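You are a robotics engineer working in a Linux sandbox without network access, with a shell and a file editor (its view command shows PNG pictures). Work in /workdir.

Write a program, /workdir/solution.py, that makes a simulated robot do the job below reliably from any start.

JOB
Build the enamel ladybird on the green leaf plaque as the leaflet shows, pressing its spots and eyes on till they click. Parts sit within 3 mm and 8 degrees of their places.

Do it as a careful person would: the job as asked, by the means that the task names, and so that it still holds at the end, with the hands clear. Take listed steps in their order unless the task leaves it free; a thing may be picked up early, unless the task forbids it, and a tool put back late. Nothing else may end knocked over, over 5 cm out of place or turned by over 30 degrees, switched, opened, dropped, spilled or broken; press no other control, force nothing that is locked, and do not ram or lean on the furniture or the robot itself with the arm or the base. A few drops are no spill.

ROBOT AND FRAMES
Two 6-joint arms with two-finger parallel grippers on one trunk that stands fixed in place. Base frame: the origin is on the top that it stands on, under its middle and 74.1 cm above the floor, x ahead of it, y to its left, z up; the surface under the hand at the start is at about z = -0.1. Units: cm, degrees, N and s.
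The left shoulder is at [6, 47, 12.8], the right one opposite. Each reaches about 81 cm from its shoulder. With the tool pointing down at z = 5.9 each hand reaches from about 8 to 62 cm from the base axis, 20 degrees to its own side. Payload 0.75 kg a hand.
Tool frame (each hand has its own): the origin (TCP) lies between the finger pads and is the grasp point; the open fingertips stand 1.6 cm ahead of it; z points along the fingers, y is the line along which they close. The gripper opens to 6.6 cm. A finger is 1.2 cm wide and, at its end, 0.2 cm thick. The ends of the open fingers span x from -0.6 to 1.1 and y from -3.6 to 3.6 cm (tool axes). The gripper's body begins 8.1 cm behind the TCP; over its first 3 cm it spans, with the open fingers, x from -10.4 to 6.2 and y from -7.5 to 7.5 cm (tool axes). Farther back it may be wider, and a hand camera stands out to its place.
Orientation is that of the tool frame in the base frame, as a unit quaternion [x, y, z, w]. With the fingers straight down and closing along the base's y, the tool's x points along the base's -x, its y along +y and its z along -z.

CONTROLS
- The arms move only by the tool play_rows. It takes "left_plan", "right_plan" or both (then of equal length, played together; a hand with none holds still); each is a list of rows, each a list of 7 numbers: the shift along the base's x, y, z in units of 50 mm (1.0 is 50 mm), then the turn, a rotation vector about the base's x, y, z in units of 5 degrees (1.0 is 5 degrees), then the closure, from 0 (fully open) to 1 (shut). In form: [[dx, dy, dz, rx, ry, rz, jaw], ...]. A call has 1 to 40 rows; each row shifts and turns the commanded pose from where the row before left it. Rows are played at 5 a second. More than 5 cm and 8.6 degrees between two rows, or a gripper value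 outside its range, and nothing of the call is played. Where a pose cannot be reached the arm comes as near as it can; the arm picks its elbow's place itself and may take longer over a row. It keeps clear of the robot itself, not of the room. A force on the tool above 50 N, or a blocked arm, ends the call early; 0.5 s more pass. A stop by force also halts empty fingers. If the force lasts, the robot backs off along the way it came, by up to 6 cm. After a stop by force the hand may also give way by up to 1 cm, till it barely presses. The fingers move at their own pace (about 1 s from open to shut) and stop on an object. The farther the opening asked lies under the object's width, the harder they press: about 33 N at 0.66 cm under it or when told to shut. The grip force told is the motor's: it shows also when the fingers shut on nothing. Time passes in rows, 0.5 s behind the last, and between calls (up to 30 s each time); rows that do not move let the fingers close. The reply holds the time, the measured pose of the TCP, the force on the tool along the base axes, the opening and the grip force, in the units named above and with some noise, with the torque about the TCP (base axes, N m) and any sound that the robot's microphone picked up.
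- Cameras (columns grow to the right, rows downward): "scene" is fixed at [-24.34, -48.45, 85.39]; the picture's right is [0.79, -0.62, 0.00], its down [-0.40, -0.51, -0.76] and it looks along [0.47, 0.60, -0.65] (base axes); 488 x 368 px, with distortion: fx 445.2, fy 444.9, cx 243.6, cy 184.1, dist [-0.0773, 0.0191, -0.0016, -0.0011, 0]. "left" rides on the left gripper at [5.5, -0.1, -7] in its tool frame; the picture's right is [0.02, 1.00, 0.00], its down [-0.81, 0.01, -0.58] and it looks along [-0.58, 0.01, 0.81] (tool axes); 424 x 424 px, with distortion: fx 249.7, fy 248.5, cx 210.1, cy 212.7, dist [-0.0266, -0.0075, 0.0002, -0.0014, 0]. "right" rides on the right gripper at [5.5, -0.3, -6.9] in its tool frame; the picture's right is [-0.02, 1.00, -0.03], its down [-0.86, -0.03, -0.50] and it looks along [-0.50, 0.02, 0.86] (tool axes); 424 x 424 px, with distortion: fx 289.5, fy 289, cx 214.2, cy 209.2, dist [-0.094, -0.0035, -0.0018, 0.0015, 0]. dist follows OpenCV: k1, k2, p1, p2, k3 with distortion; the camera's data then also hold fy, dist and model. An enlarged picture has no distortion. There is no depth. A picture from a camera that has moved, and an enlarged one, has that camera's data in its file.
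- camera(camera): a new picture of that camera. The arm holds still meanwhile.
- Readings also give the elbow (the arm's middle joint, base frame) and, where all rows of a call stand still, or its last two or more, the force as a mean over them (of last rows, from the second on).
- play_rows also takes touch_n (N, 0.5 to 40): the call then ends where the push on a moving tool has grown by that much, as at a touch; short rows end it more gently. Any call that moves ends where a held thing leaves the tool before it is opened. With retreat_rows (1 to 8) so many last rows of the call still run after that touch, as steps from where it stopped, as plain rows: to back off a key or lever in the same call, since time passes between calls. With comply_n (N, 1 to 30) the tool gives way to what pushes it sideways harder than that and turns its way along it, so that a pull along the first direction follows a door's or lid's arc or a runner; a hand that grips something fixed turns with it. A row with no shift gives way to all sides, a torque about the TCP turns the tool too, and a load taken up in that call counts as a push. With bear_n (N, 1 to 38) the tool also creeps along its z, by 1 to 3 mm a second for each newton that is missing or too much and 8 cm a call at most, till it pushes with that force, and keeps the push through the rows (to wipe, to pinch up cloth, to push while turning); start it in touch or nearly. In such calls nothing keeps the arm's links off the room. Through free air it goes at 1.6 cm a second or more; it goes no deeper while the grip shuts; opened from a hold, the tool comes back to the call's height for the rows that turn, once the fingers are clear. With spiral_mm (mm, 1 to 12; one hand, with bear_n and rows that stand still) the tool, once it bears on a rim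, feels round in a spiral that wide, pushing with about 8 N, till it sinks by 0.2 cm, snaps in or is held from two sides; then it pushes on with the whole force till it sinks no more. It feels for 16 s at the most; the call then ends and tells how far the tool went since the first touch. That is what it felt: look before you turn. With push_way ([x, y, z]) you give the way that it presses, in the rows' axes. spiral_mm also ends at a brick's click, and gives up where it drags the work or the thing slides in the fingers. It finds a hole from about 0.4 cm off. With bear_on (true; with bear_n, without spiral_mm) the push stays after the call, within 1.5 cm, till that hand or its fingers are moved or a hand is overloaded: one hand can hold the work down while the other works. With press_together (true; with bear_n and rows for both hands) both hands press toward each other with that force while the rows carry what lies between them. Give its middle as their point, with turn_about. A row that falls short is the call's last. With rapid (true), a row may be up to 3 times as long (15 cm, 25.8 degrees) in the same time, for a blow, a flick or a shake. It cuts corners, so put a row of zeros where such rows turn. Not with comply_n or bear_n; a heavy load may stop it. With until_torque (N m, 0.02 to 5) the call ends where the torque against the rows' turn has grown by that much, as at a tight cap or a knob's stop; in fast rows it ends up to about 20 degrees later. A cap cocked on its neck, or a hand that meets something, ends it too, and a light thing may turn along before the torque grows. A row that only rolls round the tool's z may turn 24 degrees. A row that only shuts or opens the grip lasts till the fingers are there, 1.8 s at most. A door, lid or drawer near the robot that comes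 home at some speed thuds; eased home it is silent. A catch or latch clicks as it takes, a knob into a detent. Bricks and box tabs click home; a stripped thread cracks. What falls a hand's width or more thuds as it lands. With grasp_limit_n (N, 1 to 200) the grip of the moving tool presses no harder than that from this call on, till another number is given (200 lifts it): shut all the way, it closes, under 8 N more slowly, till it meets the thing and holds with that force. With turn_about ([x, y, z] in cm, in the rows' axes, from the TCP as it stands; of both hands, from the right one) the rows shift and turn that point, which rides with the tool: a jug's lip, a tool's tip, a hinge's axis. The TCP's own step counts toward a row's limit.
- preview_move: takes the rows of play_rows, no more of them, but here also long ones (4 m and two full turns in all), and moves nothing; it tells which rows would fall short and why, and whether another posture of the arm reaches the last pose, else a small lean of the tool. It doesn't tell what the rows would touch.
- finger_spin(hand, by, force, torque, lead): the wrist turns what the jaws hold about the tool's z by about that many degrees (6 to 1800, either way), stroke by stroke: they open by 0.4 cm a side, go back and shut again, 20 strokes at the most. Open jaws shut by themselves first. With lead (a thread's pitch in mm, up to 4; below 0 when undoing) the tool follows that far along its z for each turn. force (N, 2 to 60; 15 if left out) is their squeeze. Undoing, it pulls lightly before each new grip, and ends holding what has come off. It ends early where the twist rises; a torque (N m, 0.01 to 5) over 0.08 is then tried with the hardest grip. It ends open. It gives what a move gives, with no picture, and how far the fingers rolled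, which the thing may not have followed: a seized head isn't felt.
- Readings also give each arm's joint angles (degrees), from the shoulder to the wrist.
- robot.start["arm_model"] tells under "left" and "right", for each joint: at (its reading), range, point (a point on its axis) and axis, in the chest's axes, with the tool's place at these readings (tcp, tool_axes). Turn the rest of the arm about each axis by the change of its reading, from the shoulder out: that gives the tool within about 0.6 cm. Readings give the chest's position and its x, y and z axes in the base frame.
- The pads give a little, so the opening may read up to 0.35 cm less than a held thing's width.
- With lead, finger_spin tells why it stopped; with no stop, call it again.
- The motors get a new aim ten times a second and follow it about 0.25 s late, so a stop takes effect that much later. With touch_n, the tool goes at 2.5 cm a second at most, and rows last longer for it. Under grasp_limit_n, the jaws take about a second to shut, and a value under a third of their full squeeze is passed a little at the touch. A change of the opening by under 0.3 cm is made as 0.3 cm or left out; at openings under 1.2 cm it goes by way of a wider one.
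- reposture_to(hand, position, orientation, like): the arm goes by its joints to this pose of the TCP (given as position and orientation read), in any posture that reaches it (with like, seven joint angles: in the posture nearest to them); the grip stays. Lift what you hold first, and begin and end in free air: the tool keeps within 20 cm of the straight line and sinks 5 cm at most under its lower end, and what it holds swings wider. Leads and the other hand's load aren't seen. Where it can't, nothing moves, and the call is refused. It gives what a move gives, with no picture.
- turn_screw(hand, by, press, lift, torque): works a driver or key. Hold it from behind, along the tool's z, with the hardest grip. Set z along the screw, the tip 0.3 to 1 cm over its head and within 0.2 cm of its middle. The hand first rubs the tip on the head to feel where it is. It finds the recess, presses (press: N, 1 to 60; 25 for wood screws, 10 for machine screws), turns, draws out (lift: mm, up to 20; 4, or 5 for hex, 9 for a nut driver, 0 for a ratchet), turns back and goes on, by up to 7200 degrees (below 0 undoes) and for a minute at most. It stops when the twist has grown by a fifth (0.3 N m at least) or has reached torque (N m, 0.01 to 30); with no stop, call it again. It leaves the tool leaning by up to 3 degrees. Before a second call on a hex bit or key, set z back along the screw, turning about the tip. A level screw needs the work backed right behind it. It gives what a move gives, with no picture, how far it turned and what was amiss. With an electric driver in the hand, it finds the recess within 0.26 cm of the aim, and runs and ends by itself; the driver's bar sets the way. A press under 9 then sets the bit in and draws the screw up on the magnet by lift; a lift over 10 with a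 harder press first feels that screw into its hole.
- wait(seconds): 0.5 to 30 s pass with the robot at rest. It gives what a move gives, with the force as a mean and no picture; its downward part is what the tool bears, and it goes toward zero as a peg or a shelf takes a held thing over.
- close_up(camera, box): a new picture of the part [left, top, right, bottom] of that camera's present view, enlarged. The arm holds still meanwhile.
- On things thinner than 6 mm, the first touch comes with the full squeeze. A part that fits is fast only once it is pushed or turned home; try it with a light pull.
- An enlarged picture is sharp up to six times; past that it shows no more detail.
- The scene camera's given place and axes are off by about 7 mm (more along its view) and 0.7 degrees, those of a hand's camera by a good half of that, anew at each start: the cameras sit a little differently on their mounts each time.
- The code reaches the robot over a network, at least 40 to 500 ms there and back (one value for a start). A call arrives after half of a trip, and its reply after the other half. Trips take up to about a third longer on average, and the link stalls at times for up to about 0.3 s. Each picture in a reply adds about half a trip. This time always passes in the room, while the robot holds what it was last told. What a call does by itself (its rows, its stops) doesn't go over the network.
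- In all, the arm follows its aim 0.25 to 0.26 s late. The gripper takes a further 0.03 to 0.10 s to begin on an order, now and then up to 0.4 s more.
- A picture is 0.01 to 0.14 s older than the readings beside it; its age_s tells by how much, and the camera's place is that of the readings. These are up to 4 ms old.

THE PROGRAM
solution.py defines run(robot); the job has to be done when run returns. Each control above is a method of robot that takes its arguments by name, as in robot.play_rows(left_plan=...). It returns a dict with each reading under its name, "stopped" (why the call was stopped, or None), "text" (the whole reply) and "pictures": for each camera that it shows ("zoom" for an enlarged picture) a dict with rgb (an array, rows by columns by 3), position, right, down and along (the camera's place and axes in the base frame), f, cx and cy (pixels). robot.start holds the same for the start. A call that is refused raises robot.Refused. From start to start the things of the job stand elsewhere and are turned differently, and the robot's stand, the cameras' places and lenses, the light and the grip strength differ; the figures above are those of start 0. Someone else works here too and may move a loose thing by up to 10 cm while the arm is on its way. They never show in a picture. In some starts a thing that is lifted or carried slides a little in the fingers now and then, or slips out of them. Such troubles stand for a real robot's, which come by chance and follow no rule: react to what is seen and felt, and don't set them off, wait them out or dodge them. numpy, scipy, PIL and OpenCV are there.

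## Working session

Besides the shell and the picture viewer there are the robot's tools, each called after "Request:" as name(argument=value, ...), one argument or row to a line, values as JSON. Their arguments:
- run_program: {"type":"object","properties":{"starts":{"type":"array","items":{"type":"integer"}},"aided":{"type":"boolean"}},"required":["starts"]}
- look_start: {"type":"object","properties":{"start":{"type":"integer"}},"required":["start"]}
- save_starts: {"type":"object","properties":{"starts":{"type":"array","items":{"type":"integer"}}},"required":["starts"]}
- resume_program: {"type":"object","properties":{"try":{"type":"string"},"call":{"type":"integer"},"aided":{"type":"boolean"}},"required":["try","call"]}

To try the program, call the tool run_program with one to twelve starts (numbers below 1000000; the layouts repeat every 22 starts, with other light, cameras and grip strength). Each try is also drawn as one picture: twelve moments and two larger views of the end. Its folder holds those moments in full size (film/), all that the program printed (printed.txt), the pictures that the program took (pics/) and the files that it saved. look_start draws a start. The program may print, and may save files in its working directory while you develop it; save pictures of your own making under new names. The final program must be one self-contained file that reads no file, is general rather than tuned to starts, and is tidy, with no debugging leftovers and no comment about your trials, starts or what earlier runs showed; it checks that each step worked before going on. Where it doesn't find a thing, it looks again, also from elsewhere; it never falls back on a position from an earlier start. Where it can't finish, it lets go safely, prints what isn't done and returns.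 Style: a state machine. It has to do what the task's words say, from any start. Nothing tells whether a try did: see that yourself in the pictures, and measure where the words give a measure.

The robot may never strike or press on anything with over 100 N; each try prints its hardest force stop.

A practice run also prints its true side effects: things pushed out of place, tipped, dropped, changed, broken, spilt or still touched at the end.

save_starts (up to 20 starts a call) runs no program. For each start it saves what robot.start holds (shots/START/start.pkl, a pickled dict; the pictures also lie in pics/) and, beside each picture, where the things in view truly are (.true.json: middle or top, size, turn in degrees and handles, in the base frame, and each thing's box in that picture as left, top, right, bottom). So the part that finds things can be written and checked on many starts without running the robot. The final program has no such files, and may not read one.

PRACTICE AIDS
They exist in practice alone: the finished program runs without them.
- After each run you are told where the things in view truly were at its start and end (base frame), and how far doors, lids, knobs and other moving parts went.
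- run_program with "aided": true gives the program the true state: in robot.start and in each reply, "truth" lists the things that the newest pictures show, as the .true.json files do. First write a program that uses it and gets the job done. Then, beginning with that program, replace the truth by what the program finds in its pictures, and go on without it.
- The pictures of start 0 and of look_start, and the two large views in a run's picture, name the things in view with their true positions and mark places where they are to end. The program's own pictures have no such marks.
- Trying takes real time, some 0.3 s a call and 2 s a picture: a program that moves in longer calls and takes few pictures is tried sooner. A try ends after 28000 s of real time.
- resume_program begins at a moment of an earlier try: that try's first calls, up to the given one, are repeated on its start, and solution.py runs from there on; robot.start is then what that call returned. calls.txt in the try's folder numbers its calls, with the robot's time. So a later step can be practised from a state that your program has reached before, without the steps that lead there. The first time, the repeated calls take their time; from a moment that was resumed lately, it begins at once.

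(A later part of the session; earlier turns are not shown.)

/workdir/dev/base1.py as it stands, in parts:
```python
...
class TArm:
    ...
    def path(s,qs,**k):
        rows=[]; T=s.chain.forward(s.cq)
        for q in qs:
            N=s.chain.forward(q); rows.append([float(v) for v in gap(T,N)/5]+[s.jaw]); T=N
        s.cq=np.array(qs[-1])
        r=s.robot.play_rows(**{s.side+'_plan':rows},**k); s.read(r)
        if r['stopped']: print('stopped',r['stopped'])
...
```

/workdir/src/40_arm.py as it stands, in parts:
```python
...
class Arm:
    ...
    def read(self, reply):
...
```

Request:
run_program(
  starts=[151,152,153,154,155,156,157,158,159,160,161,162],
)

```text
start 151: the program ran to its end; ended at 2898 s after 1733 calls; force stops 0; side effects: none; picture: runs/027_start151/film.png
truly, at the start (base frame, cm): leaf plaque middle [35.3, 9.9, 1.3], turned -106.0 degrees; ladybird leg middle [37.0, 44.1, -0.1], turned -39.0 degrees; ladybird leg middle [37.3, 37.9, -0.1], turned 2.0 degrees; ladybird leg middle [22.6, 26.2, -0.1], turned 16.0 degrees; ladybird leg middle [55.7, 39.4, -0.1], turned -27.0 degrees; ladybird leg middle [52.4, 35.3, -0.1], turned 7.0 degrees; ladybird leg middle [44.0, 31.8, -0.1], turned -13.0 degrees; ladybird feeler middle [35.8, 28.3, -0.1], turned -37.0 degrees; ladybird feeler middle [45.3, 27.5, -0.1], turned 13.0 degrees; right wing case middle [22.7, -8.8, 0.0], turned -110.0 degrees; left wing case middle [29.3, -18.8, 0.0], turned -127.0 degrees; ladybird collar middle [33.6, -10.7, 0.0], turned -101.0 degrees; ladybird head middle [40.6, -23.3, 0.0], turned -123.0 degrees; ladybird spot middle [26.6, 44.5, 0.1], turned 69.0 degrees; ladybird spot middle [16.1, 35.4, 0.1], turned 62.0 degrees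; ladybird spot middle [47.8, -23.1, 0.1], turned 91.0 degrees
truly, at the end (base frame, cm): leaf plaque middle [34.8, 10.5, 1.3], turned -107.0 degrees; ladybird leg middle [34.2, 17.5, 0.8], turned 74.0 degrees; ladybird leg middle [26.7, 7.2, 0.8], turned -138.0 degrees; ladybird leg middle [30.5, 4.9, 0.8], turned -105.0 degrees; ladybird leg middle [29.8, 17.7, 0.8], turned 103.0 degrees; ladybird leg middle [34.5, 4.4, 0.8], turned -79.0 degrees; ladybird leg middle [37.9, 15.8, 0.8], turned 45.0 degrees; ladybird feeler middle [43.8, 10.2, 0.8], turned 11.0 degrees; ladybird feeler middle [42.4, 5.9, 0.8], turned -45.0 degrees; right wing case middle [30.6, 8.9, 1.9], turned -106.0 degrees; left wing case middle [32.2, 14.2, 1.9], turned -107.0 degrees; ladybird collar middle [37.8, 9.6, 1.9], turned -106.0 degrees; ladybird head middle [40.5, 8.8, 1.9], turned -107.0 degrees; ladybird spot middle [31.8, 13.8, 3.1], turned 53.0 degrees; ladybird spot middle [30.5, 9.3, 3.1], turned 52.0 degrees; ladybird spot middle [28.5, 14.1, 3.1], turned 6.0 degrees
948 press_top 12; 1024 press_top 13; 1143 press_top 14; 1268 press_top 15; 1365 press_top 16; 1488 press_top 17; 1569 press_top 18; 1697 press_top 19; 3289s real

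start 152: the program ran to its end; ended at 2024 s after 1485 calls; force stops 0; side effects: none; picture: runs/027_start152/film.png
truly, at the start (base frame, cm): leaf plaque middle [36.2, 15.9, 1.7], turned -87.0 degrees; ladybird leg middle [29.8, 48.2, 0.3], turned 30.0 degrees; ladybird leg middle [31.4, 43.3, 0.3], turned -8.0 degrees; ladybird leg middle [30.1, 38.4, 0.3], turned 23.0 degrees; ladybird leg middle [45.2, 48.5, 0.3], turned -7.0 degrees; ladybird leg middle [44.2, 41.4, 0.3], turned 2.0 degrees; ladybird leg middle [40.7, 37.2, 0.3], turned 5.0 degrees; ladybird feeler middle [32.2, 34.7, 0.3], turned -12.0 degrees; ladybird feeler middle [42.9, 31.1, 0.3], turned -1.0 degrees; right wing case middle [26.1, -15.4, 0.4], turned -81.0 degrees; left wing case middle [27.8, -3.1, 0.4], turned -74.0 degrees; ladybird collar middle [38.3, -20.8, 0.4], turned 94.0 degrees; ladybird head middle [38.5, -9.5, 0.4], turned 95.0 degrees; ladybird spot middle [17.9, 38.4, 0.5], turned 68.0 degrees; ladybird spot middle [18.7, 43.7, 0.5], turned 65.0 degrees; ladybird spot middle [48.3, -10.1, 0.5], turned 106.0 degrees
truly, at the end (base frame, cm): leaf plaque middle [36.2, 15.9, 1.7], turned -87.0 degrees; ladybird leg middle [37.4, 22.4, 1.3], turned 65.0 degrees; ladybird leg middle [33.8, 8.6, 1.3], turned -87.0 degrees; ladybird leg middle [28.5, 21.5, 1.3], turned 123.0 degrees; ladybird leg middle [29.0, 9.6, 1.3], turned -118.0 degrees; ladybird leg middle [38.1, 9.6, 1.3], turned -60.0 degrees; ladybird leg middle [33.1, 22.9, 1.3], turned 93.0 degrees; ladybird feeler middle [45.6, 13.8, 1.3], turned -26.0 degrees; ladybird feeler middle [45.4, 18.8, 1.3], turned 30.0 degrees; right wing case middle [32.5, 12.7, 2.4], turned -87.0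 degrees; left wing case middle [32.3, 18.7, 2.4], turned -87.0 degrees; ladybird collar middle [39.4, 16.0, 2.4], turned -87.0 degrees; ladybird head middle [42.6, 16.1, 2.4], turned -88.0 degrees; ladybird spot middle [32.2, 13.1, 3.8], turned 41.0 degrees; ladybird spot middle [35.8, 13.8, 3.8], turned 38.0 degrees; ladybird spot middle [28.6, 13.8, 3.8], turned -133.0 degrees
1861s real

start 153: the program ran to its end; ended at 2512 s after 1686 calls; force stops 0; side effects: none; picture: runs/027_start153/film.png
truly, at the start (base frame, cm): leaf plaque middle [39.1, 9.6, 1.2], turned -108.0 degrees; ladybird leg middle [31.9, 44.8, 0.0], turned 2.0 degrees; ladybird leg middle [36.1, 41.3, 0.0], turned 25.0 degrees; ladybird leg middle [36.9, 34.4, 0.0], turned 7.0 degrees; ladybird leg middle [48.9, 25.9, 0.0], turned -16.0 degrees; ladybird leg middle [60.7, 33.5, 0.0], turned 10.0 degrees; ladybird leg middle [41.4, 44.3, 0.0], turned 160.0 degrees; ladybird feeler middle [51.4, 32.1, 0.0], turned -156.0 degrees; ladybird feeler middle [36.2, 27.5, 0.0], turned 25.0 degrees; right wing case middle [20.2, -10.5, 0.0], turned -135.0 degrees; left wing case middle [32.1, -19.1, 0.0], turned -103.0 degrees; ladybird collar middle [34.5, -10.5, 0.0], turned 98.0 degrees; ladybird head middle [40.4, -10.0, 0.0], turned 74.0 degrees; ladybird spot middle [21.7, 40.6, 0.1], turned 113.0 degrees; ladybird spot middle [19.9, 30.4, 0.1], turned 34.0 degrees; ladybird spot middle [40.9, -21.9, 0.1], turned 73.0 degrees
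truly, at the end (base frame, cm): leaf plaque middle [31.4, 6.6, 1.2], turned -131.0 degrees; ladybird leg middle [33.8, 13.1, 0.8], turned 49.0 degrees; ladybird leg middle [36.3, 10.1, 0.8], turned 21.0 degrees; ladybird leg middle [30.0, 15.0, 0.8], turned 79.0 degrees; ladybird leg middle [28.8, 1.3, 0.8], turned -103.0 degrees; ladybird leg middle [22.9, 6.9, 0.8], turned -161.0 degrees; ladybird leg middle [25.4, 3.4, 0.8], turned -132.0 degrees; ladybird feeler middle [36.4, -0.6, 0.8], turned -69.0 degrees; ladybird feeler middle [39.2, 2.8, 0.8], turned -13.0 degrees; right wing case middle [27.1, 6.8, 1.9], turned -131.0 degrees; left wing case middle [30.7, 10.9, 1.9], turned -132.0 degrees; ladybird collar middle [33.7, 4.7, 1.9], turned -131.0 degrees; ladybird head middle [35.8, 2.8, 1.9], turned -131.0 degrees; ladybird spot middle [27.3, 12.3, 3.1], turned 122.0 degrees; ladybird spot middle [30.1, 10.8, 3.1], turned 55.0 degrees; ladybird spot middle [25.2, 9.9, 3.1], turned 30.0 degrees
455 follow_plaque 5; 1013 press_top 12; 1135 press_top 14; 1255 press_top 15; 1282 relocate 16; 1378 press_top 16; 1408 relocate 17; 1499 press_top 17; 1526 search 18; 2393s real

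start 154: the program ran to its end; ended at 1981 s after 1431 calls; force stops 0; side effects: none; picture: runs/027_start154/film.png
truly, at the start (base frame, cm): leaf plaque middle [41.1, 14.8, 1.7], turned -86.0 degrees; ladybird leg middle [47.4, 52.4, 0.4], turned -4.0 degrees; ladybird leg middle [41.1, 45.9, 0.4], turned -7.0 degrees; ladybird leg middle [40.8, 42.4, 0.4], turned -4.0 degrees; ladybird leg middle [58.3, 48.4, 0.4], turned -27.0 degrees; ladybird leg middle [55.8, 38.5, 0.4], turned 12.0 degrees; ladybird leg middle [42.8, 35.2, 0.4], turned -18.0 degrees; ladybird feeler middle [35.5, 33.6, 0.4], turned -30.0 degrees; ladybird feeler middle [49.7, 32.4, 0.4], turned -7.0 degrees; right wing case middle [21.5, -10.8, 0.4], turned -97.0 degrees; left wing case middle [28.4, 0.6, 0.4], turned -98.0 degrees; ladybird collar middle [44.3, -2.8, 0.4], turned -97.0 degrees; ladybird head middle [32.9, -8.8, 0.4], turned -79.0 degrees; ladybird spot middle [45.0, -13.6, 0.6], turned 66.0 degrees; ladybird spot middle [16.7, 38.9, 0.6], turned 86.0 degrees; ladybird spot middle [41.7, 28.5, 0.6], turned 65.0 degrees
truly, at the end (base frame, cm): leaf plaque middle [41.0, 14.9, 1.7], turned -87.0 degrees; ladybird leg middle [38.2, 21.2, 1.2], turned 93.0 degrees; ladybird leg middle [42.2, 20.7, 1.2], turned 65.0 degrees; ladybird leg middle [42.8, 9.2, 1.2], turned -58.0 degrees; ladybird leg middle [34.7, 9.0, 1.2], turned -116.0 degrees; ladybird leg middle [34.0, 19.9, 1.2], turned 123.0 degrees; ladybird leg middle [39.0, 8.3, 1.2], turned -87.0 degrees; ladybird feeler middle [49.6, 13.2, 1.2], turned -25.0 degrees; ladybird feeler middle [49.4, 17.6, 1.2], turned 31.0 degrees; right wing case middle [37.7, 12.0, 2.3], turned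 -86.0 degrees; left wing case middle [37.4, 17.4, 2.3], turned -87.0 degrees; ladybird collar middle [44.0, 15.0, 2.3], turned -87.0 degrees; ladybird head middle [46.9, 15.2, 2.3], turned -85.0 degrees; ladybird spot middle [34.2, 12.9, 3.5], turned -108.0 degrees; ladybird spot middle [37.4, 12.3, 3.5], turned 59.0 degrees; ladybird spot middle [40.5, 16.7, 3.5], turned 40.0 degrees
344 relocate 4; 1816s real

start 155: the program ran to its end; ended at 2010 s after 1493 calls; force stops 0; side effects: none; picture: runs/027_start155/film.png
truly, at the start (base frame, cm): leaf plaque middle [36.3, 17.1, 1.1], turned -95.0 degrees; ladybird leg middle [39.1, 54.2, -0.3], turned -9.0 degrees; ladybird leg middle [34.6, 48.6, -0.3], turned -3.0 degrees; ladybird leg middle [39.8, 40.0, -0.3], turned -5.0 degrees; ladybird leg middle [51.8, 48.6, -0.3], turned 19.0 degrees; ladybird leg middle [45.5, 46.7, -0.3], turned -41.0 degrees; ladybird leg middle [47.6, 41.0, -0.3], turned -6.0 degrees; ladybird feeler middle [39.4, 33.8, -0.3], turned 21.0 degrees; ladybird feeler middle [49.4, 35.2, -0.3], turned -16.0 degrees; right wing case middle [30.3, -3.1, -0.3], turned 95.0 degrees; left wing case middle [29.4, -13.5, -0.3], turned 88.0 degrees; ladybird collar middle [42.3, -5.3, -0.3], turned -64.0 degrees; ladybird head middle [40.8, -16.1, -0.3], turned -65.0 degrees; ladybird spot middle [23.9, 54.6, -0.1], turned 68.0 degrees; ladybird spot middle [25.6, 46.1, -0.1], turned 54.0 degrees; ladybird spot middle [49.8, -13.5, -0.1], turned 99.0 degrees
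truly, at the end (base frame, cm): leaf plaque middle [36.3, 17.1, 1.1], turned -95.0 degrees; ladybird leg middle [28.5, 11.8, 0.6], turned -125.0 degrees; ladybird leg middle [34.1, 24.3, 0.6], turned 85.0 degrees; ladybird leg middle [33.0, 10.3, 0.6], turned -94.0 degrees; ladybird leg middle [29.4, 23.6, 0.6], turned 116.0 degrees; ladybird leg middle [38.3, 23.4, 0.6], turned 58.0 degrees; ladybird leg middle [37.3, 10.6, 0.6], turned -67.0 degrees; ladybird feeler middle [45.7, 18.9, 0.6], turned 24.0 degrees; ladybird feeler middle [45.3, 14.0, 0.6], turned -33.0 degrees; right wing case middle [32.3, 14.5, 1.8], turned -95.0 degrees; left wing case middle [32.8, 20.4, 1.8], turned -94.0 degrees; ladybird collar middle [39.5, 16.9, 1.8], turned -95.0 degrees; ladybird head middle [42.6, 16.6, 1.8], turned -94.0 degrees; ladybird spot middle [28.9, 19.5, 3.1], turned 3.0 degrees; ladybird spot middle [32.4, 20.0, 3.1], turned 21.0 degrees; ladybird spot middle [28.6, 16.0, 3.1], turned 37.0 degrees
193 relocate 1; 2163s real

start 156: the program ran to its end; ended at 2678 s after 1579 calls; force stops 0; side effects: none; picture: runs/027_start156/film.png
truly, at the start (base frame, cm): leaf plaque middle [41.0, 14.4, 1.9], turned -87.0 degrees; ladybird leg middle [51.6, 31.2, 0.5], turned 161.0 degrees; ladybird leg middle [38.2, 47.5, 0.5], turned 8.0 degrees; ladybird leg middle [40.6, 42.4, 0.5], turned 13.0 degrees; ladybird leg middle [56.0, 44.4, 0.5], turned -21.0 degrees; ladybird leg middle [49.3, 40.8, 0.5], turned -12.0 degrees; ladybird leg middle [53.9, 36.6, 0.5], turned 9.0 degrees; ladybird feeler middle [38.3, 35.6, 0.5], turned -28.0 degrees; ladybird feeler middle [41.0, 51.6, 0.5], turned -179.0 degrees; right wing case middle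 [26.0, -3.3, 0.6], turned -103.0 degrees; left wing case middle [31.8, -13.7, 0.6], turned -95.0 degrees; ladybird collar middle [43.9, -4.9, 0.6], turned -88.0 degrees; ladybird head middle [36.6, -4.2, 0.6], turned -122.0 degrees; ladybird spot middle [26.2, 44.5, 0.7], turned 109.0 degrees; ladybird spot middle [26.1, 36.0, 0.7], turned 84.0 degrees; ladybird spot middle [33.0, 42.8, 0.7], turned 76.0 degrees
truly, at the end (base frame, cm): leaf plaque middle [41.0, 14.5, 1.9], turned -87.0 degrees; ladybird leg middle [34.1, 8.3, 1.4], turned -117.0 degrees; ladybird leg middle [38.6, 7.4, 1.4], turned -87.0 degrees; ladybird leg middle [42.8, 8.3, 1.4], turned -59.0 degrees; ladybird leg middle [37.9, 21.3, 1.4], turned 93.0 degrees; ladybird leg middle [42.2, 20.8, 1.4], turned 65.0 degrees; ladybird leg middle [33.4, 19.9, 1.4], turned 123.0 degrees; ladybird feeler middle [50.0, 17.3, 1.4], turned 30.0 degrees; ladybird feeler middle [50.2, 12.5, 1.4], turned -25.0 degrees; right wing case middle [37.4, 11.3, 2.6], turned -87.0 degrees; left wing case middle [37.2, 17.2, 2.6], turned -87.0 degrees; ladybird collar middle [44.2, 14.6, 2.6], turned -87.0 degrees; ladybird head middle [47.3, 14.7, 2.6], turned -87.0 degrees; ladybird spot middle [33.4, 15.8, 3.9], turned 80.0 degrees; ladybird spot middle [40.5, 16.4, 3.9], turned 56.0 degrees; ladybird spot middle [36.8, 16.7, 3.9], turned 49.0 degrees
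169 relocate 0; 1434 press_top 18; 1551 press_top 19; 2381s real

start 157: the program ran to its end; ended at 2221 s after 1633 calls; force stops 0; side effects: none; picture: runs/027_start157/film.png
truly, at the start (base frame, cm): leaf plaque middle [34.8, 13.9, 1.5], turned -119.0 degrees; ladybird leg middle [39.2, 46.0, 0.3], turned -39.0 degrees; ladybird leg middle [39.7, 41.0, 0.3], turned 10.0 degrees; ladybird leg middle [34.2, 36.6, 0.3], turned -40.0 degrees; ladybird leg middle [52.6, 26.6, 0.3], turned -11.0 degrees; ladybird leg middle [37.4, 30.7, 0.3], turned -14.0 degrees; ladybird leg middle [45.6, 35.4, 0.3], turned 1.0 degrees; ladybird feeler middle [45.3, 47.7, 0.3], turned -1.0 degrees; ladybird feeler middle [57.0, 44.7, 0.3], turned 0.0 degrees; right wing case middle [25.5, -4.9, 0.3], turned -104.0 degrees; left wing case middle [24.4, -14.8, 0.3], turned -104.0 degrees; ladybird collar middle [38.6, -15.6, 0.3], turned 87.0 degrees; ladybird head middle [37.6, -5.1, 0.3], turned 98.0 degrees; ladybird spot middle [50.2, 2.1, 0.5], turned 111.0 degrees; ladybird spot middle [18.0, 43.9, 0.5], turned 47.0 degrees; ladybird spot middle [57.9, -20.5, 0.5], turned 91.0 degrees
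truly, at the end (base frame, cm): leaf plaque middle [34.8, 13.9, 1.5], turned -119.0 degrees; ladybird leg middle [29.4, 9.5, 1.1], turned -119.0 degrees; ladybird leg middle [33.2, 8.0, 1.1], turned -91.0 degrees; ladybird leg middle [38.9, 18.3, 1.1], turned 33.0 degrees; ladybird leg middle [26.3, 12.5, 1.1], turned -149.0 degrees; ladybird leg middle [35.8, 20.7, 1.1], turned 61.0 degrees; ladybird leg middle [31.5, 21.9, 1.1], turned 91.0 degrees; ladybird feeler middle [43.3, 11.7, 1.1], turned -2.0 degrees; ladybird feeler middle [41.2, 7.8, 1.1], turned -57.0 degrees; right wing case middle [30.4, 13.2, 2.2], turned -119.0 degrees; left wing case middle [33.1, 17.9, 2.2], turned -120.0 degrees; ladybird collar middle [37.4, 12.4, 2.2], turned -119.0 degrees; ladybird head middle [39.9, 11.0, 2.2], turned -118.0 degrees; ladybird spot middle [30.4, 13.7, 3.4], turned 77.0 degrees; ladybird spot middle [33.6, 12.5, 3.4], turned 18.0 degrees; ladybird spot middle [28.0, 15.9, 3.4], turned -71.0 degrees
STOP 615 stopped in row 1 (right hand): the held thing left the tool; the commanded pose is now the measured one
615 lost 8; 617 find_fallen 8; STOP 654 stopped in row 9 (right hand): the held thing left the tool; the commanded pose is now the measured one
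654 lost 8; 654 find_fallen 8; 2047s real

start 158: the program ran to its end; ended at 3214 s after 1676 calls; force stops 0; side effects: none; picture: runs/027_start158/film.png
truly, at the start (base frame, cm): leaf plaque middle [29.2, 19.1, 0.8], turned -78.0 degrees; ladybird leg middle [26.7, 55.3, -0.5], turned 4.0 degrees; ladybird leg middle [28.7, 49.7, -0.5], turned 25.0 degrees; ladybird leg middle [27.0, 42.0, -0.5], turned -23.0 degrees; ladybird leg middle [40.8, 54.5, -0.5], turned -7.0 degrees; ladybird leg middle [39.0, 50.5, -0.5], turned 18.0 degrees; ladybird leg middle [39.5, 44.0, -0.5], turned -10.0 degrees; ladybird feeler middle [32.0, -10.8, -0.5], turned -66.0 degrees; ladybird feeler middle [39.8, 40.9, -0.5], turned -2.0 degrees; right wing case middle [22.2, -10.6, -0.4], turned -76.0 degrees; left wing case middle [16.8, 4.3, -0.4], turned -80.0 degrees; ladybird collar middle [30.8, 3.1, -0.4], turned -123.0 degrees; ladybird head middle [30.8, 36.5, -0.4], turned -19.0 degrees; ladybird spot middle [21.2, 54.3, -0.3], turned 88.0 degrees; ladybird spot middle [22.5, 39.8, -0.3], turned 73.0 degrees; ladybird spot middle [49.7, -11.5, -0.3], turned 65.0 degrees
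truly, at the end (base frame, cm): leaf plaque middle [29.1, 19.1, 0.8], turned -78.0 degrees; ladybird leg middle [31.8, 13.7, 0.4], turned -50.0 degrees; ladybird leg middle [29.4, 25.1, 0.4], turned 74.0 degrees; ladybird leg middle [28.0, 12.2, 0.4], turned -78.0 degrees; ladybird leg middle [21.4, 23.0, 0.4], turned 133.0 degrees; ladybird leg middle [25.4, 24.9, 0.4], turned 102.0 degrees; ladybird leg middle [23.7, 12.5, 0.4], turned -108.0 degrees; ladybird feeler middle [37.9, 18.7, 0.4], turned -15.0 degrees; ladybird feeler middle [36.9, 23.1, 0.4], turned 40.0 degrees; right wing case middle [26.3, 15.8, 1.5], turned -78.0 degrees; left wing case middle [25.2, 21.0, 1.5], turned -78.0 degrees; ladybird collar middle [32.1, 19.8, 1.5], turned -78.0 degrees; ladybird head middle [34.9, 20.3, 1.5], turned -78.0 degrees; ladybird spot middle [25.0, 20.6, 2.7], turned 57.0 degrees; ladybird spot middle [28.4, 20.8, 2.7], turned 86.0 degrees; ladybird spot middle [26.0, 16.1, 2.7], turned 0.0 degrees
STOP 913 stopped in row 8 (right hand): the held thing left the tool; the commanded pose is now the measured one
913 lost 14; 913 find_fallen 14; 1111 relocate 16; 1222 relocate 17; 1234 find_fallen 17; 1294 find_fallen 17; 1351 find_fallen 17; 1543 press_top 18; 1650 press_top 19; 2739s real

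start 159: the program ran to its end; ended at 2139 s after 1551 calls; force stops 0; side effects: none; picture: runs/027_start159/film.png
truly, at the start (base frame, cm): leaf plaque middle [36.9, 13.0, 1.8], turned -86.0 degrees; ladybird leg middle [34.8, 44.4, 0.5], turned -1.0 degrees; ladybird leg middle [33.5, 38.8, 0.5], turned -8.0 degrees; ladybird leg middle [34.6, 34.4, 0.5], turned 20.0 degrees; ladybird leg middle [48.8, 46.8, 0.5], turned -35.0 degrees; ladybird leg middle [43.9, 42.5, 0.5], turned 8.0 degrees; ladybird leg middle [47.1, 35.3, 0.5], turned -7.0 degrees; ladybird feeler middle [36.2, 27.9, 0.5], turned -7.0 degrees; ladybird feeler middle [47.8, 30.0, 0.5], turned 27.0 degrees; right wing case middle [28.0, -9.4, 0.5], turned -101.0 degrees; left wing case middle [24.7, -18.2, 0.5], turned -68.0 degrees; ladybird collar middle [44.6, -8.4, 0.5], turned -49.0 degrees; ladybird head middle [42.3, -25.0, 0.5], turned -125.0 degrees; ladybird spot middle [45.3, -2.7, 0.7], turned 79.0 degrees; ladybird spot middle [11.8, 31.2, 0.7], turned 83.0 degrees; ladybird spot middle [10.9, 24.4, 0.7], turned 105.0 degrees
truly, at the end (base frame, cm): leaf plaque middle [36.9, 13.1, 1.8], turned -86.0 degrees; ladybird leg middle [38.8, 7.1, 1.4], turned -58.0 degrees; ladybird leg middle [38.1, 19.4, 1.4], turned 66.0 degrees; ladybird leg middle [33.9, 19.8, 1.4], turned 93.0 degrees; ladybird leg middle [29.5, 18.4, 1.4], turned 123.0 degrees; ladybird leg middle [34.8, 6.1, 1.4], turned -86.0 degrees; ladybird leg middle [30.3, 7.0, 1.4], turned -117.0 degrees; ladybird feeler middle [45.7, 16.0, 1.4], turned 32.0 degrees; ladybird feeler middle [45.9, 11.4, 1.4], turned -24.0 degrees; right wing case middle [33.5, 10.1, 2.5], turned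 -87.0 degrees; left wing case middle [33.1, 15.7, 2.5], turned -87.0 degrees; ladybird collar middle [40.0, 13.3, 2.5], turned -86.0 degrees; ladybird head middle [43.0, 13.5, 2.5], turned -86.0 degrees; ladybird spot middle [36.7, 11.2, 3.8], turned -7.0 degrees; ladybird spot middle [29.6, 14.3, 3.8], turned 84.0 degrees; ladybird spot middle [32.8, 15.3, 3.8], turned 79.0 degrees
STOP 558 stopped in row 1 (right hand): the held thing left the tool; the commanded pose is now the measured one
558 lost 8; 560 find_fallen 8; STOP 859 stopped in row 8 (right hand): the held thing left the tool; the commanded pose is now the measured one
860 lost 11; 860 find_fallen 11; 1999s real

start 160: the program ran to its end; ended at 2435 s after 1661 calls; force stops 0; side effects: none; picture: runs/027_start160/film.png
truly, at the start (base frame, cm): leaf plaque middle [26.7, 13.7, 1.2], turned -87.0 degrees; ladybird leg middle [20.5, 45.7, -0.1], turned -21.0 degrees; ladybird leg middle [22.2, 41.4, -0.1], turned 12.0 degrees; ladybird leg middle [24.9, 38.3, -0.1], turned -7.0 degrees; ladybird leg middle [31.3, 47.9, -0.1], turned -6.0 degrees; ladybird leg middle [37.7, 43.9, -0.1], turned 20.0 degrees; ladybird leg middle [37.9, 38.5, -0.1], turned 10.0 degrees; ladybird feeler middle [30.8, 28.9, -0.1], turned 4.0 degrees; ladybird feeler middle [34.8, 33.8, -0.1], turned -2.0 degrees; right wing case middle [13.9, -4.0, -0.1], turned -65.0 degrees; left wing case middle [22.1, -15.1, -0.1], turned -87.0 degrees; ladybird collar middle [36.5, -6.4, -0.1], turned -99.0 degrees; ladybird head middle [32.5, -19.3, -0.1], turned -120.0 degrees; ladybird spot middle [46.8, -10.2, 0.1], turned 108.0 degrees; ladybird spot middle [36.4, -15.2, 0.1], turned 105.0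 degrees; ladybird spot middle [8.9, 31.3, 0.1], turned 65.0 degrees
truly, at the end (base frame, cm): leaf plaque middle [26.4, 14.3, 1.2], turned -88.0 degrees; ladybird leg middle [19.7, 8.6, 0.8], turned -119.0 degrees; ladybird leg middle [24.0, 7.6, 0.8], turned -88.0 degrees; ladybird leg middle [28.1, 8.4, 0.8], turned -60.0 degrees; ladybird leg middle [27.7, 20.2, 0.8], turned 64.0 degrees; ladybird leg middle [23.6, 20.8, 0.8], turned 92.0 degrees; ladybird leg middle [19.3, 19.6, 0.8], turned 122.0 degrees; ladybird feeler middle [35.1, 12.3, 0.8], turned -26.0 degrees; ladybird feeler middle [34.9, 16.9, 0.8], turned 30.0 degrees; right wing case middle [23.0, 11.4, 1.8], turned -88.0 degrees; left wing case middle [22.7, 17.0, 1.8], turned -88.0 degrees; ladybird collar middle [29.4, 14.4, 1.8], turned -88.0 degrees; ladybird head middle [32.4, 14.5, 1.8], turned -87.0 degrees; ladybird spot middle [26.0, 12.4, 3.1], turned -100.0 degrees; ladybird spot middle [22.5, 16.5, 3.1], turned 79.0 degrees; ladybird spot middle [19.3, 15.7, 3.1], turned 42.0 degrees
151 search 0; 1096 press_top 14; 1219 press_top 15; 1333 press_top 16; 1446 press_top 17; 2660s real

start 161: the program ran to its end; ended at 1971 s after 1468 calls; force stops 0; side effects: none; picture: runs/027_start161/film.png
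truly, at the start (base frame, cm): leaf plaque middle [35.5, 18.5, 1.5], turned -114.0 degrees; ladybird leg middle [38.9, 50.8, 0.1], turned 4.0 degrees; ladybird leg middle [39.0, 45.2, 0.1], turned -31.0 degrees; ladybird leg middle [37.5, 39.2, 0.1], turned -11.0 degrees; ladybird leg middle [48.6, 45.7, 0.1], turned -7.0 degrees; ladybird leg middle [58.0, 41.7, 0.1], turned -3.0 degrees; ladybird leg middle [47.5, 39.7, 0.1], turned -23.0 degrees; ladybird feeler middle [33.3, 34.7, 0.1], turned -24.0 degrees; ladybird feeler middle [52.5, 33.0, 0.1], turned 21.0 degrees; right wing case middle [22.8, 2.1, 0.2], turned 89.0 degrees; left wing case middle [25.5, -10.9, 0.2], turned 75.0 degrees; ladybird collar middle [44.4, -3.0, 0.2], turned -87.0 degrees; ladybird head middle [34.9, -17.2, 0.2], turned -98.0 degrees; ladybird spot middle [42.7, -17.2, 0.3], turned 43.0 degrees; ladybird spot middle [20.2, 36.1, 0.3], turned 80.0 degrees; ladybird spot middle [35.5, -1.9, 0.3], turned 67.0 degrees
truly, at the end (base frame, cm): leaf plaque middle [35.3, 18.8, 1.5], turned -114.0 degrees; ladybird leg middle [35.7, 26.6, 1.1], turned 67.0 degrees; ladybird leg middle [34.0, 12.3, 1.1], turned -87.0 degrees; ladybird leg middle [29.7, 13.4, 1.1], turned -115.0 degrees; ladybird leg middle [39.5, 24.1, 1.1], turned 37.0 degrees; ladybird leg middle [26.0, 16.4, 1.1], turned -145.0 degrees; ladybird leg middle [31.0, 27.5, 1.1], turned 96.0 degrees; ladybird feeler middle [45.0, 17.1, 1.1], turned 3.0 degrees; ladybird feeler middle [42.8, 12.6, 1.1], turned -54.0 degrees; right wing case middle [30.4, 17.7, 2.3], turned -114.0 degrees; left wing case middle [33.0, 23.2, 2.3], turned -115.0 degrees; ladybird collar middle [38.4, 17.4, 2.3], turned -114.0 degrees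; ladybird head middle [41.3, 16.1, 2.3], turned -114.0 degrees; ladybird spot middle [29.0, 23.6, 3.6], turned 18.0 degrees; ladybird spot middle [32.5, 22.9, 3.6], turned 84.0 degrees; ladybird spot middle [27.5, 20.4, 3.6], turned -105.0 degrees
357 relocate 4; 1859s real

start 162: the program ran to its end; ended at 2027 s after 1499 calls; force stops 0; side effects: none; picture: runs/027_start162/film.png
truly, at the start (base frame, cm): leaf plaque middle [33.6, 15.0, 1.2], turned -100.0 degrees; ladybird leg middle [45.5, 33.9, -0.1], turned -154.0 degrees; ladybird leg middle [31.1, 44.2, -0.1], turned -14.0 degrees; ladybird leg middle [33.4, 40.1, -0.1], turned 2.0 degrees; ladybird leg middle [44.8, 46.5, -0.1], turned 23.0 degrees; ladybird leg middle [35.3, 50.7, -0.1], turned -9.0 degrees; ladybird leg middle [33.9, 33.1, -0.1], turned 164.0 degrees; ladybird feeler middle [42.9, 38.9, -0.1], turned -171.0 degrees; ladybird feeler middle [45.8, 43.0, -0.1], turned -169.0 degrees; right wing case middle [21.0, -11.7, -0.1], turned -104.0 degrees; left wing case middle [27.5, -3.5, -0.1], turned -88.0 degrees; ladybird collar middle [44.6, -7.8, -0.1], turned -105.0 degrees; ladybird head middle [32.4, -13.7, -0.1], turned -121.0 degrees; ladybird spot middle [40.0, 1.6, 0.1], turned 100.0 degrees; ladybird spot middle [24.7, 32.5, 0.1], turned 81.0 degrees; ladybird spot middle [45.0, -18.2, 0.1], turned 94.0 degrees
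truly, at the end (base frame, cm): leaf plaque middle [33.1, 15.5, 1.2], turned -100.0 degrees; ladybird leg middle [31.7, 22.8, 0.8], turned 80.0 degrees; ladybird leg middle [35.7, 21.3, 0.8], turned 52.0 degrees; ladybird leg middle [27.1, 22.4, 0.8], turned 110.0 degrees; ladybird leg middle [29.3, 9.1, 0.8], turned -101.0 degrees; ladybird leg middle [33.5, 9.0, 0.8], turned -73.0 degrees; ladybird leg middle [25.1, 11.1, 0.8], turned -130.0 degrees; ladybird feeler middle [42.5, 16.2, 0.8], turned 18.0 degrees; ladybird feeler middle [41.6, 11.5, 0.8], turned -38.0 degrees; right wing case middle [28.9, 13.2, 1.9], turned -100.0 degrees; left wing case middle [30.1, 19.0, 1.9], turned -101.0 degrees; ladybird collar middle [36.2, 14.9, 1.9], turned -100.0 degrees; ladybird head middle [39.3, 14.3, 1.9], turned -99.0 degrees; ladybird spot middle [29.6, 18.6, 3.2], turned 146.0 degrees; ladybird spot middle [26.1, 18.4, 3.2], turned 35.0 degrees; ladybird spot middle [28.7, 13.7, 3.2], turned 64.0 degrees
745 relocate 10; 1951s real
```

```bash
cd /workdir/dev && cp -r ../src src_027 && cat > ver.py <<'EOF'
import sys,glob,re,cv2,numpy as np,os
ims=[]
for f in sorted(glob.glob(f'/workdir/runs/{int(sys.argv[1]):03d}_start*')):
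    st=f.split('start')[-1]; out=[st]
    if os.path.exists(f+'/trace.txt'):
        T=open(f+'/trace.txt').read(); seat=None; snaps=[]; other=[]
        for l in T.split('\n'):
            m=re.match(r'\[\d+\] \d+s \w+ \((\d+),',l)
            if m: seat=int(m.group(1))
            if 'SOUND' in l: (snaps if 'snap' in l else other).append(seat if 'snap' in l else (seat,l[8:50]))
        out+=[snaps,other[:3]]
    print(*out)
    p=sorted(glob.glob(f+'/pics/*_zoom.png'),key=lambda x:int(x.split('/')[-1].split('_')[0]))[-1]
    im=cv2.resize(cv2.imread(p),(350,350),interpolation=cv2.INTER_AREA); cv2.putText(im,st,(4,18),0,.6,(0,255,255),2); ims.append(im)
ims+=[ims[0]*0]*(-len(ims)%4)
cv2.imwrite('/workdir/view/m.png',np.vstack([np.hstack(ims[i:i+4]) for i in range(0,len(ims),4)]))
EOF
python3 ver.py 27; head -5 ../runs/027_start151/calls.txt; ls ../runs/027_start151 ../runs/027_start151/film
```

```text
151 [12, 13, 14, 15, 16, 17, 18, 19] []
152 [12, 13, 14, 15, 16, 17, 18, 19] []
153 [12, 13, 14, 15, 16, 17, 18, 19] []
154 [12, 13, 14, 15, 16, 17, 18, 19] []
155 [12, 13, 14, 15, 16, 17, 18, 19] [(17, '1289 right hand out of reach, approached a')]
156 [12, 13, 14, 15, 16, 17, 18, 19] []
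157 [12, 13, 14, 15, 16, 17, 18, 19] [(15, '1243 right hand out of reach, approached a')]
158 [12, 13, 14, 15, 16, 17, 18, 19] []
159 [12, 13, 14, 15, 16, 17, 18, 19] []
160 [12, 13, 14, 15, 16, 17, 18, 19] []
161 [12, 13, 14, 15, 16, 17, 18, 19] [(17, '1253 right hand out of reach, approached a')]
162 [12, 13, 14, 15, 16, 17, 18, 19] []
1 2.3 s play_rows
2 4.0 s play_rows
3 4.5 s close_up
4 6.2 s play_rows
5 6.6 s close_up
../runs/027_start151:
calls.txt
film
film.png
log.pkl
ov
pics
printed.txt
solution.py
trace.txt

../runs/027_start151/film:
00_0s.png
01_60s.png
02_152s.png
03_256s.png
04_406s.png
05_777s.png
06_963s.png
07_1320s.png
08_1625s.png
09_2007s.png
10_2741s.png
11_2898s.png
```

View /workdir/view/m.png

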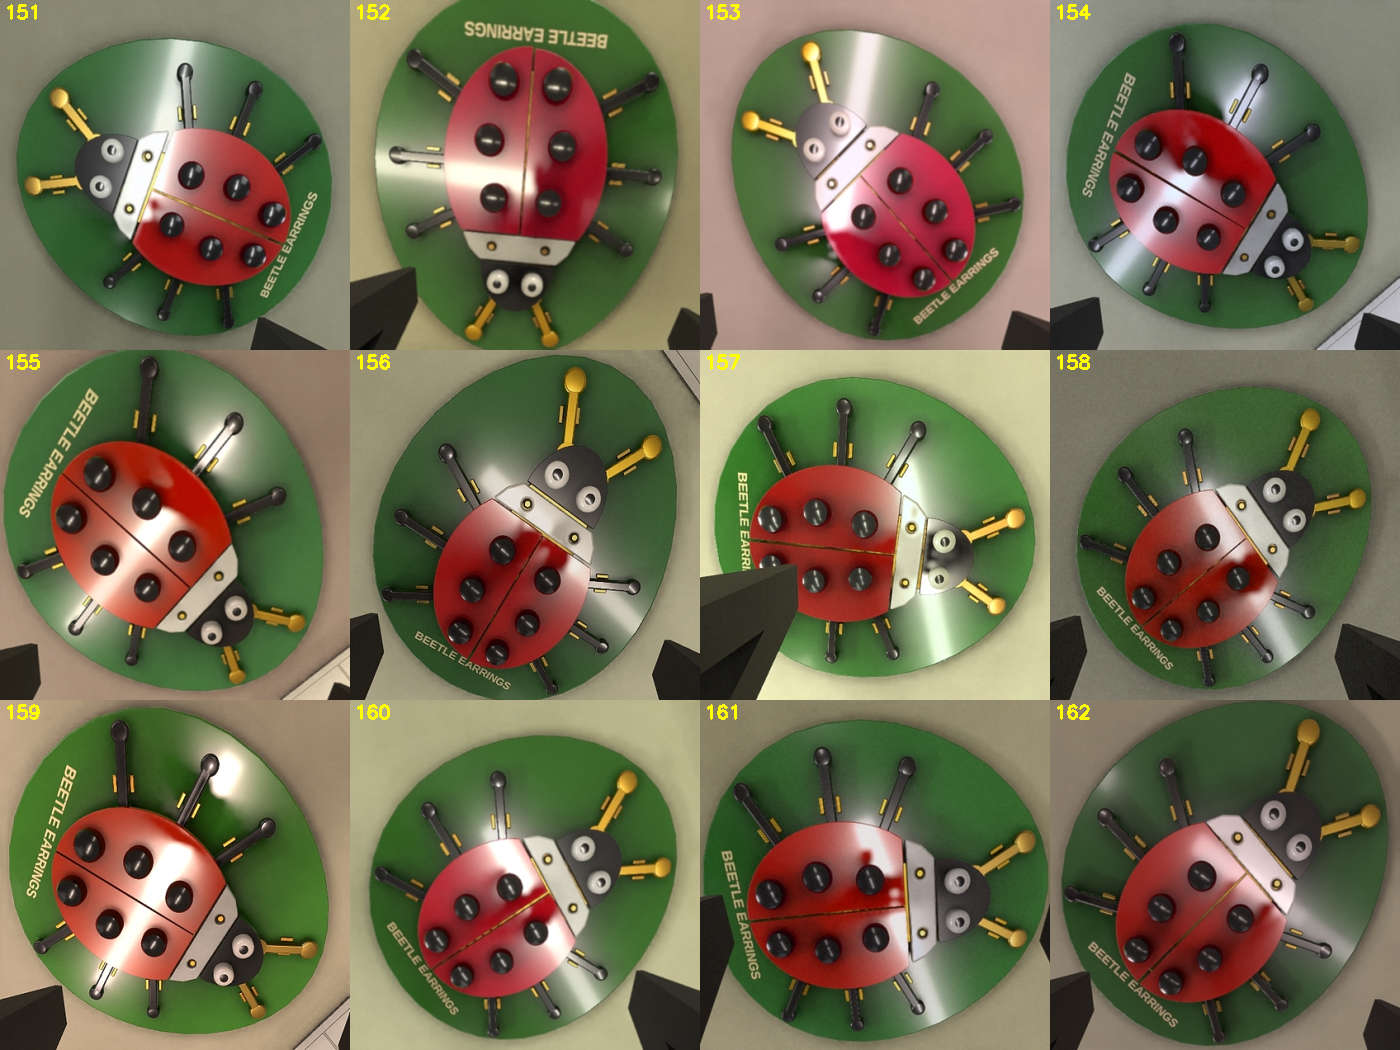

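```bash
cd /workdir && echo == 153; awk '/^\[4[0-9][0-9]\]/{p=1} /^\[47[0-9]\]/{p=0} p' runs/027_start153/trace.txt | cut -c1-170 | head -24;  awk '/^\[127[0-9]\]/{p=1} /^\[13[0-9][0-9]\]/{p=0} p' runs/027_start153/trace.txt | cut -c1-170 | head -22; echo == 158; awk '/^\[1[12][09][0-9]\].*17/{p=1} /^\[13[6-9][0-9]\]/{p=0} p' runs/027_start158/trace.txt | cut -c1-200 | head -44; grep -h "out of reach" runs/027_start15[57]/trace.txt
```

```text
== 153
[413] 477s lay_aside (5, 'leg')
[423] 495s choose (5, 'leg')
   left [13.76 11.98 -0.12] yaw -30 grip 0 tilt 0 at [1.63 0.   0.32] skew 0 open 2.1 None
[423] 495s pick (5, 'leg')
  #427 _sight_loose sup 0.84/203 x [ 0.05 -0.06 -0.    0.72]
  #430 _sight_loose sup 0.85/240 x [-0.03  0.01  0.04 -0.26]
  lower gate 1.00: 6@187 4@147 6@126 21@97 6@94 7@83 2@74 4@63 21@64 4@56 6@50 11@47 8@47 8@42 7@37 5@28 2@17 12@2 turned [ 0.23 -0.01  0.1 ] stretch 37
  #449 _sight_loose sup 0.87/250 x [-0.03 -0.01  0.02 -0.16]
  jaws 0.00 -> 0.55 [ 0.01 -0.02 -0.02 -0.05 -0.06  0.14]
[452] 521s fit (5, 'leg')
  #455 fitted sup 0.91/125 x [ 0.01 -0.01 -0.04  0.08  0.38  0.09]
  #455 fitted sup 0.93/119 x [ 0.03 -0.   -0.16  0.02  1.59  0.13]
  #456 _sight_plaque sup 0.15/485 x [-0.32  0.19 -0.01  0.05]
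[455] 527s follow_plaque (5, 'leg')
[458] 540s fit (5, 'leg')
  #462 fitted sup 0.80/124 x [ 0.01 -0.01 -0.03  0.01  0.32  0.18]
  #462 fitted sup 0.75/102 x [  0.15   0.02   0.22  -0.17 -18.57  -0.02]
  #463 _sight_plaque sup 0.86/406 x [-0.02 -0.02  0.01  0.55]
  #466 fitted sup 0.85/124 x [ 0.   -0.02 -0.   -0.08  0.42  0.23]
  #466 fitted sup 0.67/100 x [  0.27   0.01  -0.08   0.13 -16.53  -0.02]
  #467 _sight_plaque sup 0.85/361 x [-0.02  0.   -0.    0.07]
  lower gate 0.73: 4@161 14@111 9@91 5@94 23@95 11@93 14@78 4@74 3@62 2@46 2@38 2@26 6@25 6@13 5@7 5@5 turned [ 0.37  0.42 -0.5 ] stretch 45
[481] 571s release (5, 'leg')
  jaws 1.37 -> 1.35 [-0.01 -0.   -0.   -0.04  0.03  0.02]
[1275] 1727s check (15, 'spot')
  #1278 _sight_plaque sup 0.88/625 x [-0.01  0.03  0.03 -0.05]
  #1279 check sup 0.88/222 x [ 0.   -0.01 -0.01  0.02  0.03  0.12]
[1278] 1729s tick_off (15, 'spot')
[1278] 1729s choose (16, 'spot')
   right [ 49.38 -14.64   0.01] yaw -120 grip -120 tilt 12 at [0.03 0.05 0.34] skew 0 open 3.3 [15.95  0.  ]
[1278] 1730s pick (16, 'spot')
  #1283 _sight_loose sup 0.41/176 x [-1.59 -0.18 -0.01]
[1282] 1738s relocate (16, 'spot')
  #1290 scan sup 0.87/128 x [ 0.02  0.03 -0.03]
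   2 ['eye 27,36 0.90', 'eye 37,-3 0.94', 'spot 48,-9 0.90', 'spot 48,-15 0.87']
[1289] 1747s choose (16, 'spot')
   right [ 47.51 -15.02   0.04] yaw 150 grip 150 tilt 12 at [ 0.05 -0.03  0.34] skew 0 open 3.3 [15.95 -0.  ]
[1289] 1747s pick (16, 'spot')
  #1293 _sight_loose sup 0.64/181 x [-0.07 -0.03  0.  ]
  #1296 _sight_loose sup 0.74/235 x [-0.    0.01 -0.  ]
  lower gate 1.00: 4@240 2@206 4@163 7@123 22@94 13@74 8@65 8@54 20@53 13@53 11@50 5@43 5@40 6@32 6@32 12@9 16@-17 turned [-0.48  0.7   0.05] stretch 51
  #1313 _sight_loose sup 0.81/247 x [ 0.   -0.02  0.01]
  jaws 0.00 -> 1.75 [ 0.03 -0.07 -0.05 -0.36 -0.12  0.15]
== 158
[1193] 1724s press (16, 'spot')
  SOUND 1194 heard: snap
  push 8 [ 0.01  0.05 -0.11] [ 2.5 -2.   8.7] 1.75
  push 0 [-0.01 -0.01  0.  ] [-3.7  4.9 -0.4] 1.75
[1195] 1741s release (16, 'spot')
  jaws 2.59 -> 2.54 [ 0.01  0.02 -0.    0.08 -0.05 -0.09]
[1198] 1748s check (16, 'spot')
  #1201 _sight_plaque sup 0.80/761 x [-0.   -0.01 -0.06  0.1 ]
  #1202 check sup 0.81/200 x [-0.02  0.    0.07  0.06  0.14 -0.38]
[1201] 1751s tick_off (16, 'spot')
[1201] 1751s choose (17, 'spot')
   left [40.86 -8.28 -0.23] yaw 67 grip -30 tilt 24 at [ 0.09 -0.05  0.41] skew 0 open 3.3 [14.09 11.95]
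[1201] 1751s pick (17, 'spot')
  #1205 _sight_loose sup 0.62/124 x [ 0.06 -0.05  0.   -6.36]
  #1208 _sight_loose sup 0.53/219 x [ 0.01 -0.01  0.01  0.45]
  lower gate 1.00: 21@159 20@139 15@124 21@110 33@151 26@137 8@60 13@59 11@45 14@23 4@23 4@24 15@27 17@-5 turned [0.11 0.05 0.19] stretch 58
  #1223 _sight_loose sup 0.47/229 x [ 0.02 -0.03  0.   -5.11]
[1222] 1770s relocate (17, 'spot')
  #1231 scan sup 0.99/80 x [0.05 0.07 0.01]
  #1233 scan sup 0.40/129 x [0.36 0.24 0.  ]
  #1235 scan sup 0.24/82 x [-0.21  0.96  0.  ]
   2 ['eye 18,39 0.96', 'eye 38,-5 0.99']
[1234] 1792s find_fallen (17, 'spot')
  #1239 fallen 0.89 0.66 [ 33.86 -19.06   0.11] tilt 177 truth [] 2s
  #1248 fallen 0.87 0.94 [40.84 -8.55 -0.09] tilt 133 truth [] 2s
[1253] 1839s choose (17, 'spot')
   right [40.84 -8.55 -0.09] yaw 79 grip -166 tilt 97 at [0.28 0.07 0.31] skew 0 open 3.3 [16.09 -0.05]
[1253] 1841s pick (17, 'spot')
  #1257 _sight_loose sup 0.94/156 x [ 0.02  0.   -0.04 -0.09]
  #1260 _sight_loose sup 0.94/178 x [0.02 0.   0.03 0.06]
  lower gate 1.00: 23@203 4@155 8@123 13@105 8@96 6@93 23@97 13@80 8@82 13@82 22@87 9@74 4@64 13@51 10@41 16@21 14@13 27@13 14@11 24@5 27@-3 turned [-0.69  0.68 -0.58] stretch 42
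  #1282 _sight_loose sup 0.93/207 x [ 0.   -0.07  0.06  0.05]
  jaws 0.00 -> 1.68 [-0.09  0.18  0.13  0.25  0.35  0.1 ]
[1285] 1872s lay_aside (17, 'spot')
[1294] 1892s find_fallen (17, 'spot')
  #1303 fallen 0.90 0.97 [13.61  1.21 -0.17] tilt 180 truth [] 2s
[1307] 1924s choose (17, 'spot')
   left [13.61  1.21 -0.17] yaw -4 grip -1 tilt 144 at [ 0.32 -0.    0.58] skew 0 open 3.3 [13.89 12.06]
[1307] 1928s pick (17, 'spot')
  #1312 _sight_loose sup 1.00/146 x [-0.04 -0.01 -0.01  0.45]
  #1315 _sight_loose sup 1.00/199 x [ 0.03 -0.01 -0.    1.06]
  lower gate 1.00: 22@183 16@136 7@128 6@107 13@101 10@92 11@73 2@66 9@63 6@52 5@42 8@41 9@34 4@21 10@15 5@8 8@-3 turned [-0.04 -0.19  0.23] stretch 51
  #1333 _sight_loose sup 1.00/220 x [0.   0.01 0.01 1.65]
  jaws 0.00 -> 1.75 [ 0.04  0.02  0.01 -0.04 -0.01  0.06]
  SOUND 1289 right hand out of reach, approached as far as the arm can: row 27 (row 27: joint 5 at its end (1 is at the shoulder); short by 0.3 cm and 3.0 degrees)
  SOUND 1243 right hand out of reach, approached as far as the arm can: row 24 (row 24: joint 5 at its end (1 is at the shoulder); short by 0.6 cm and 3.0 degrees)
```

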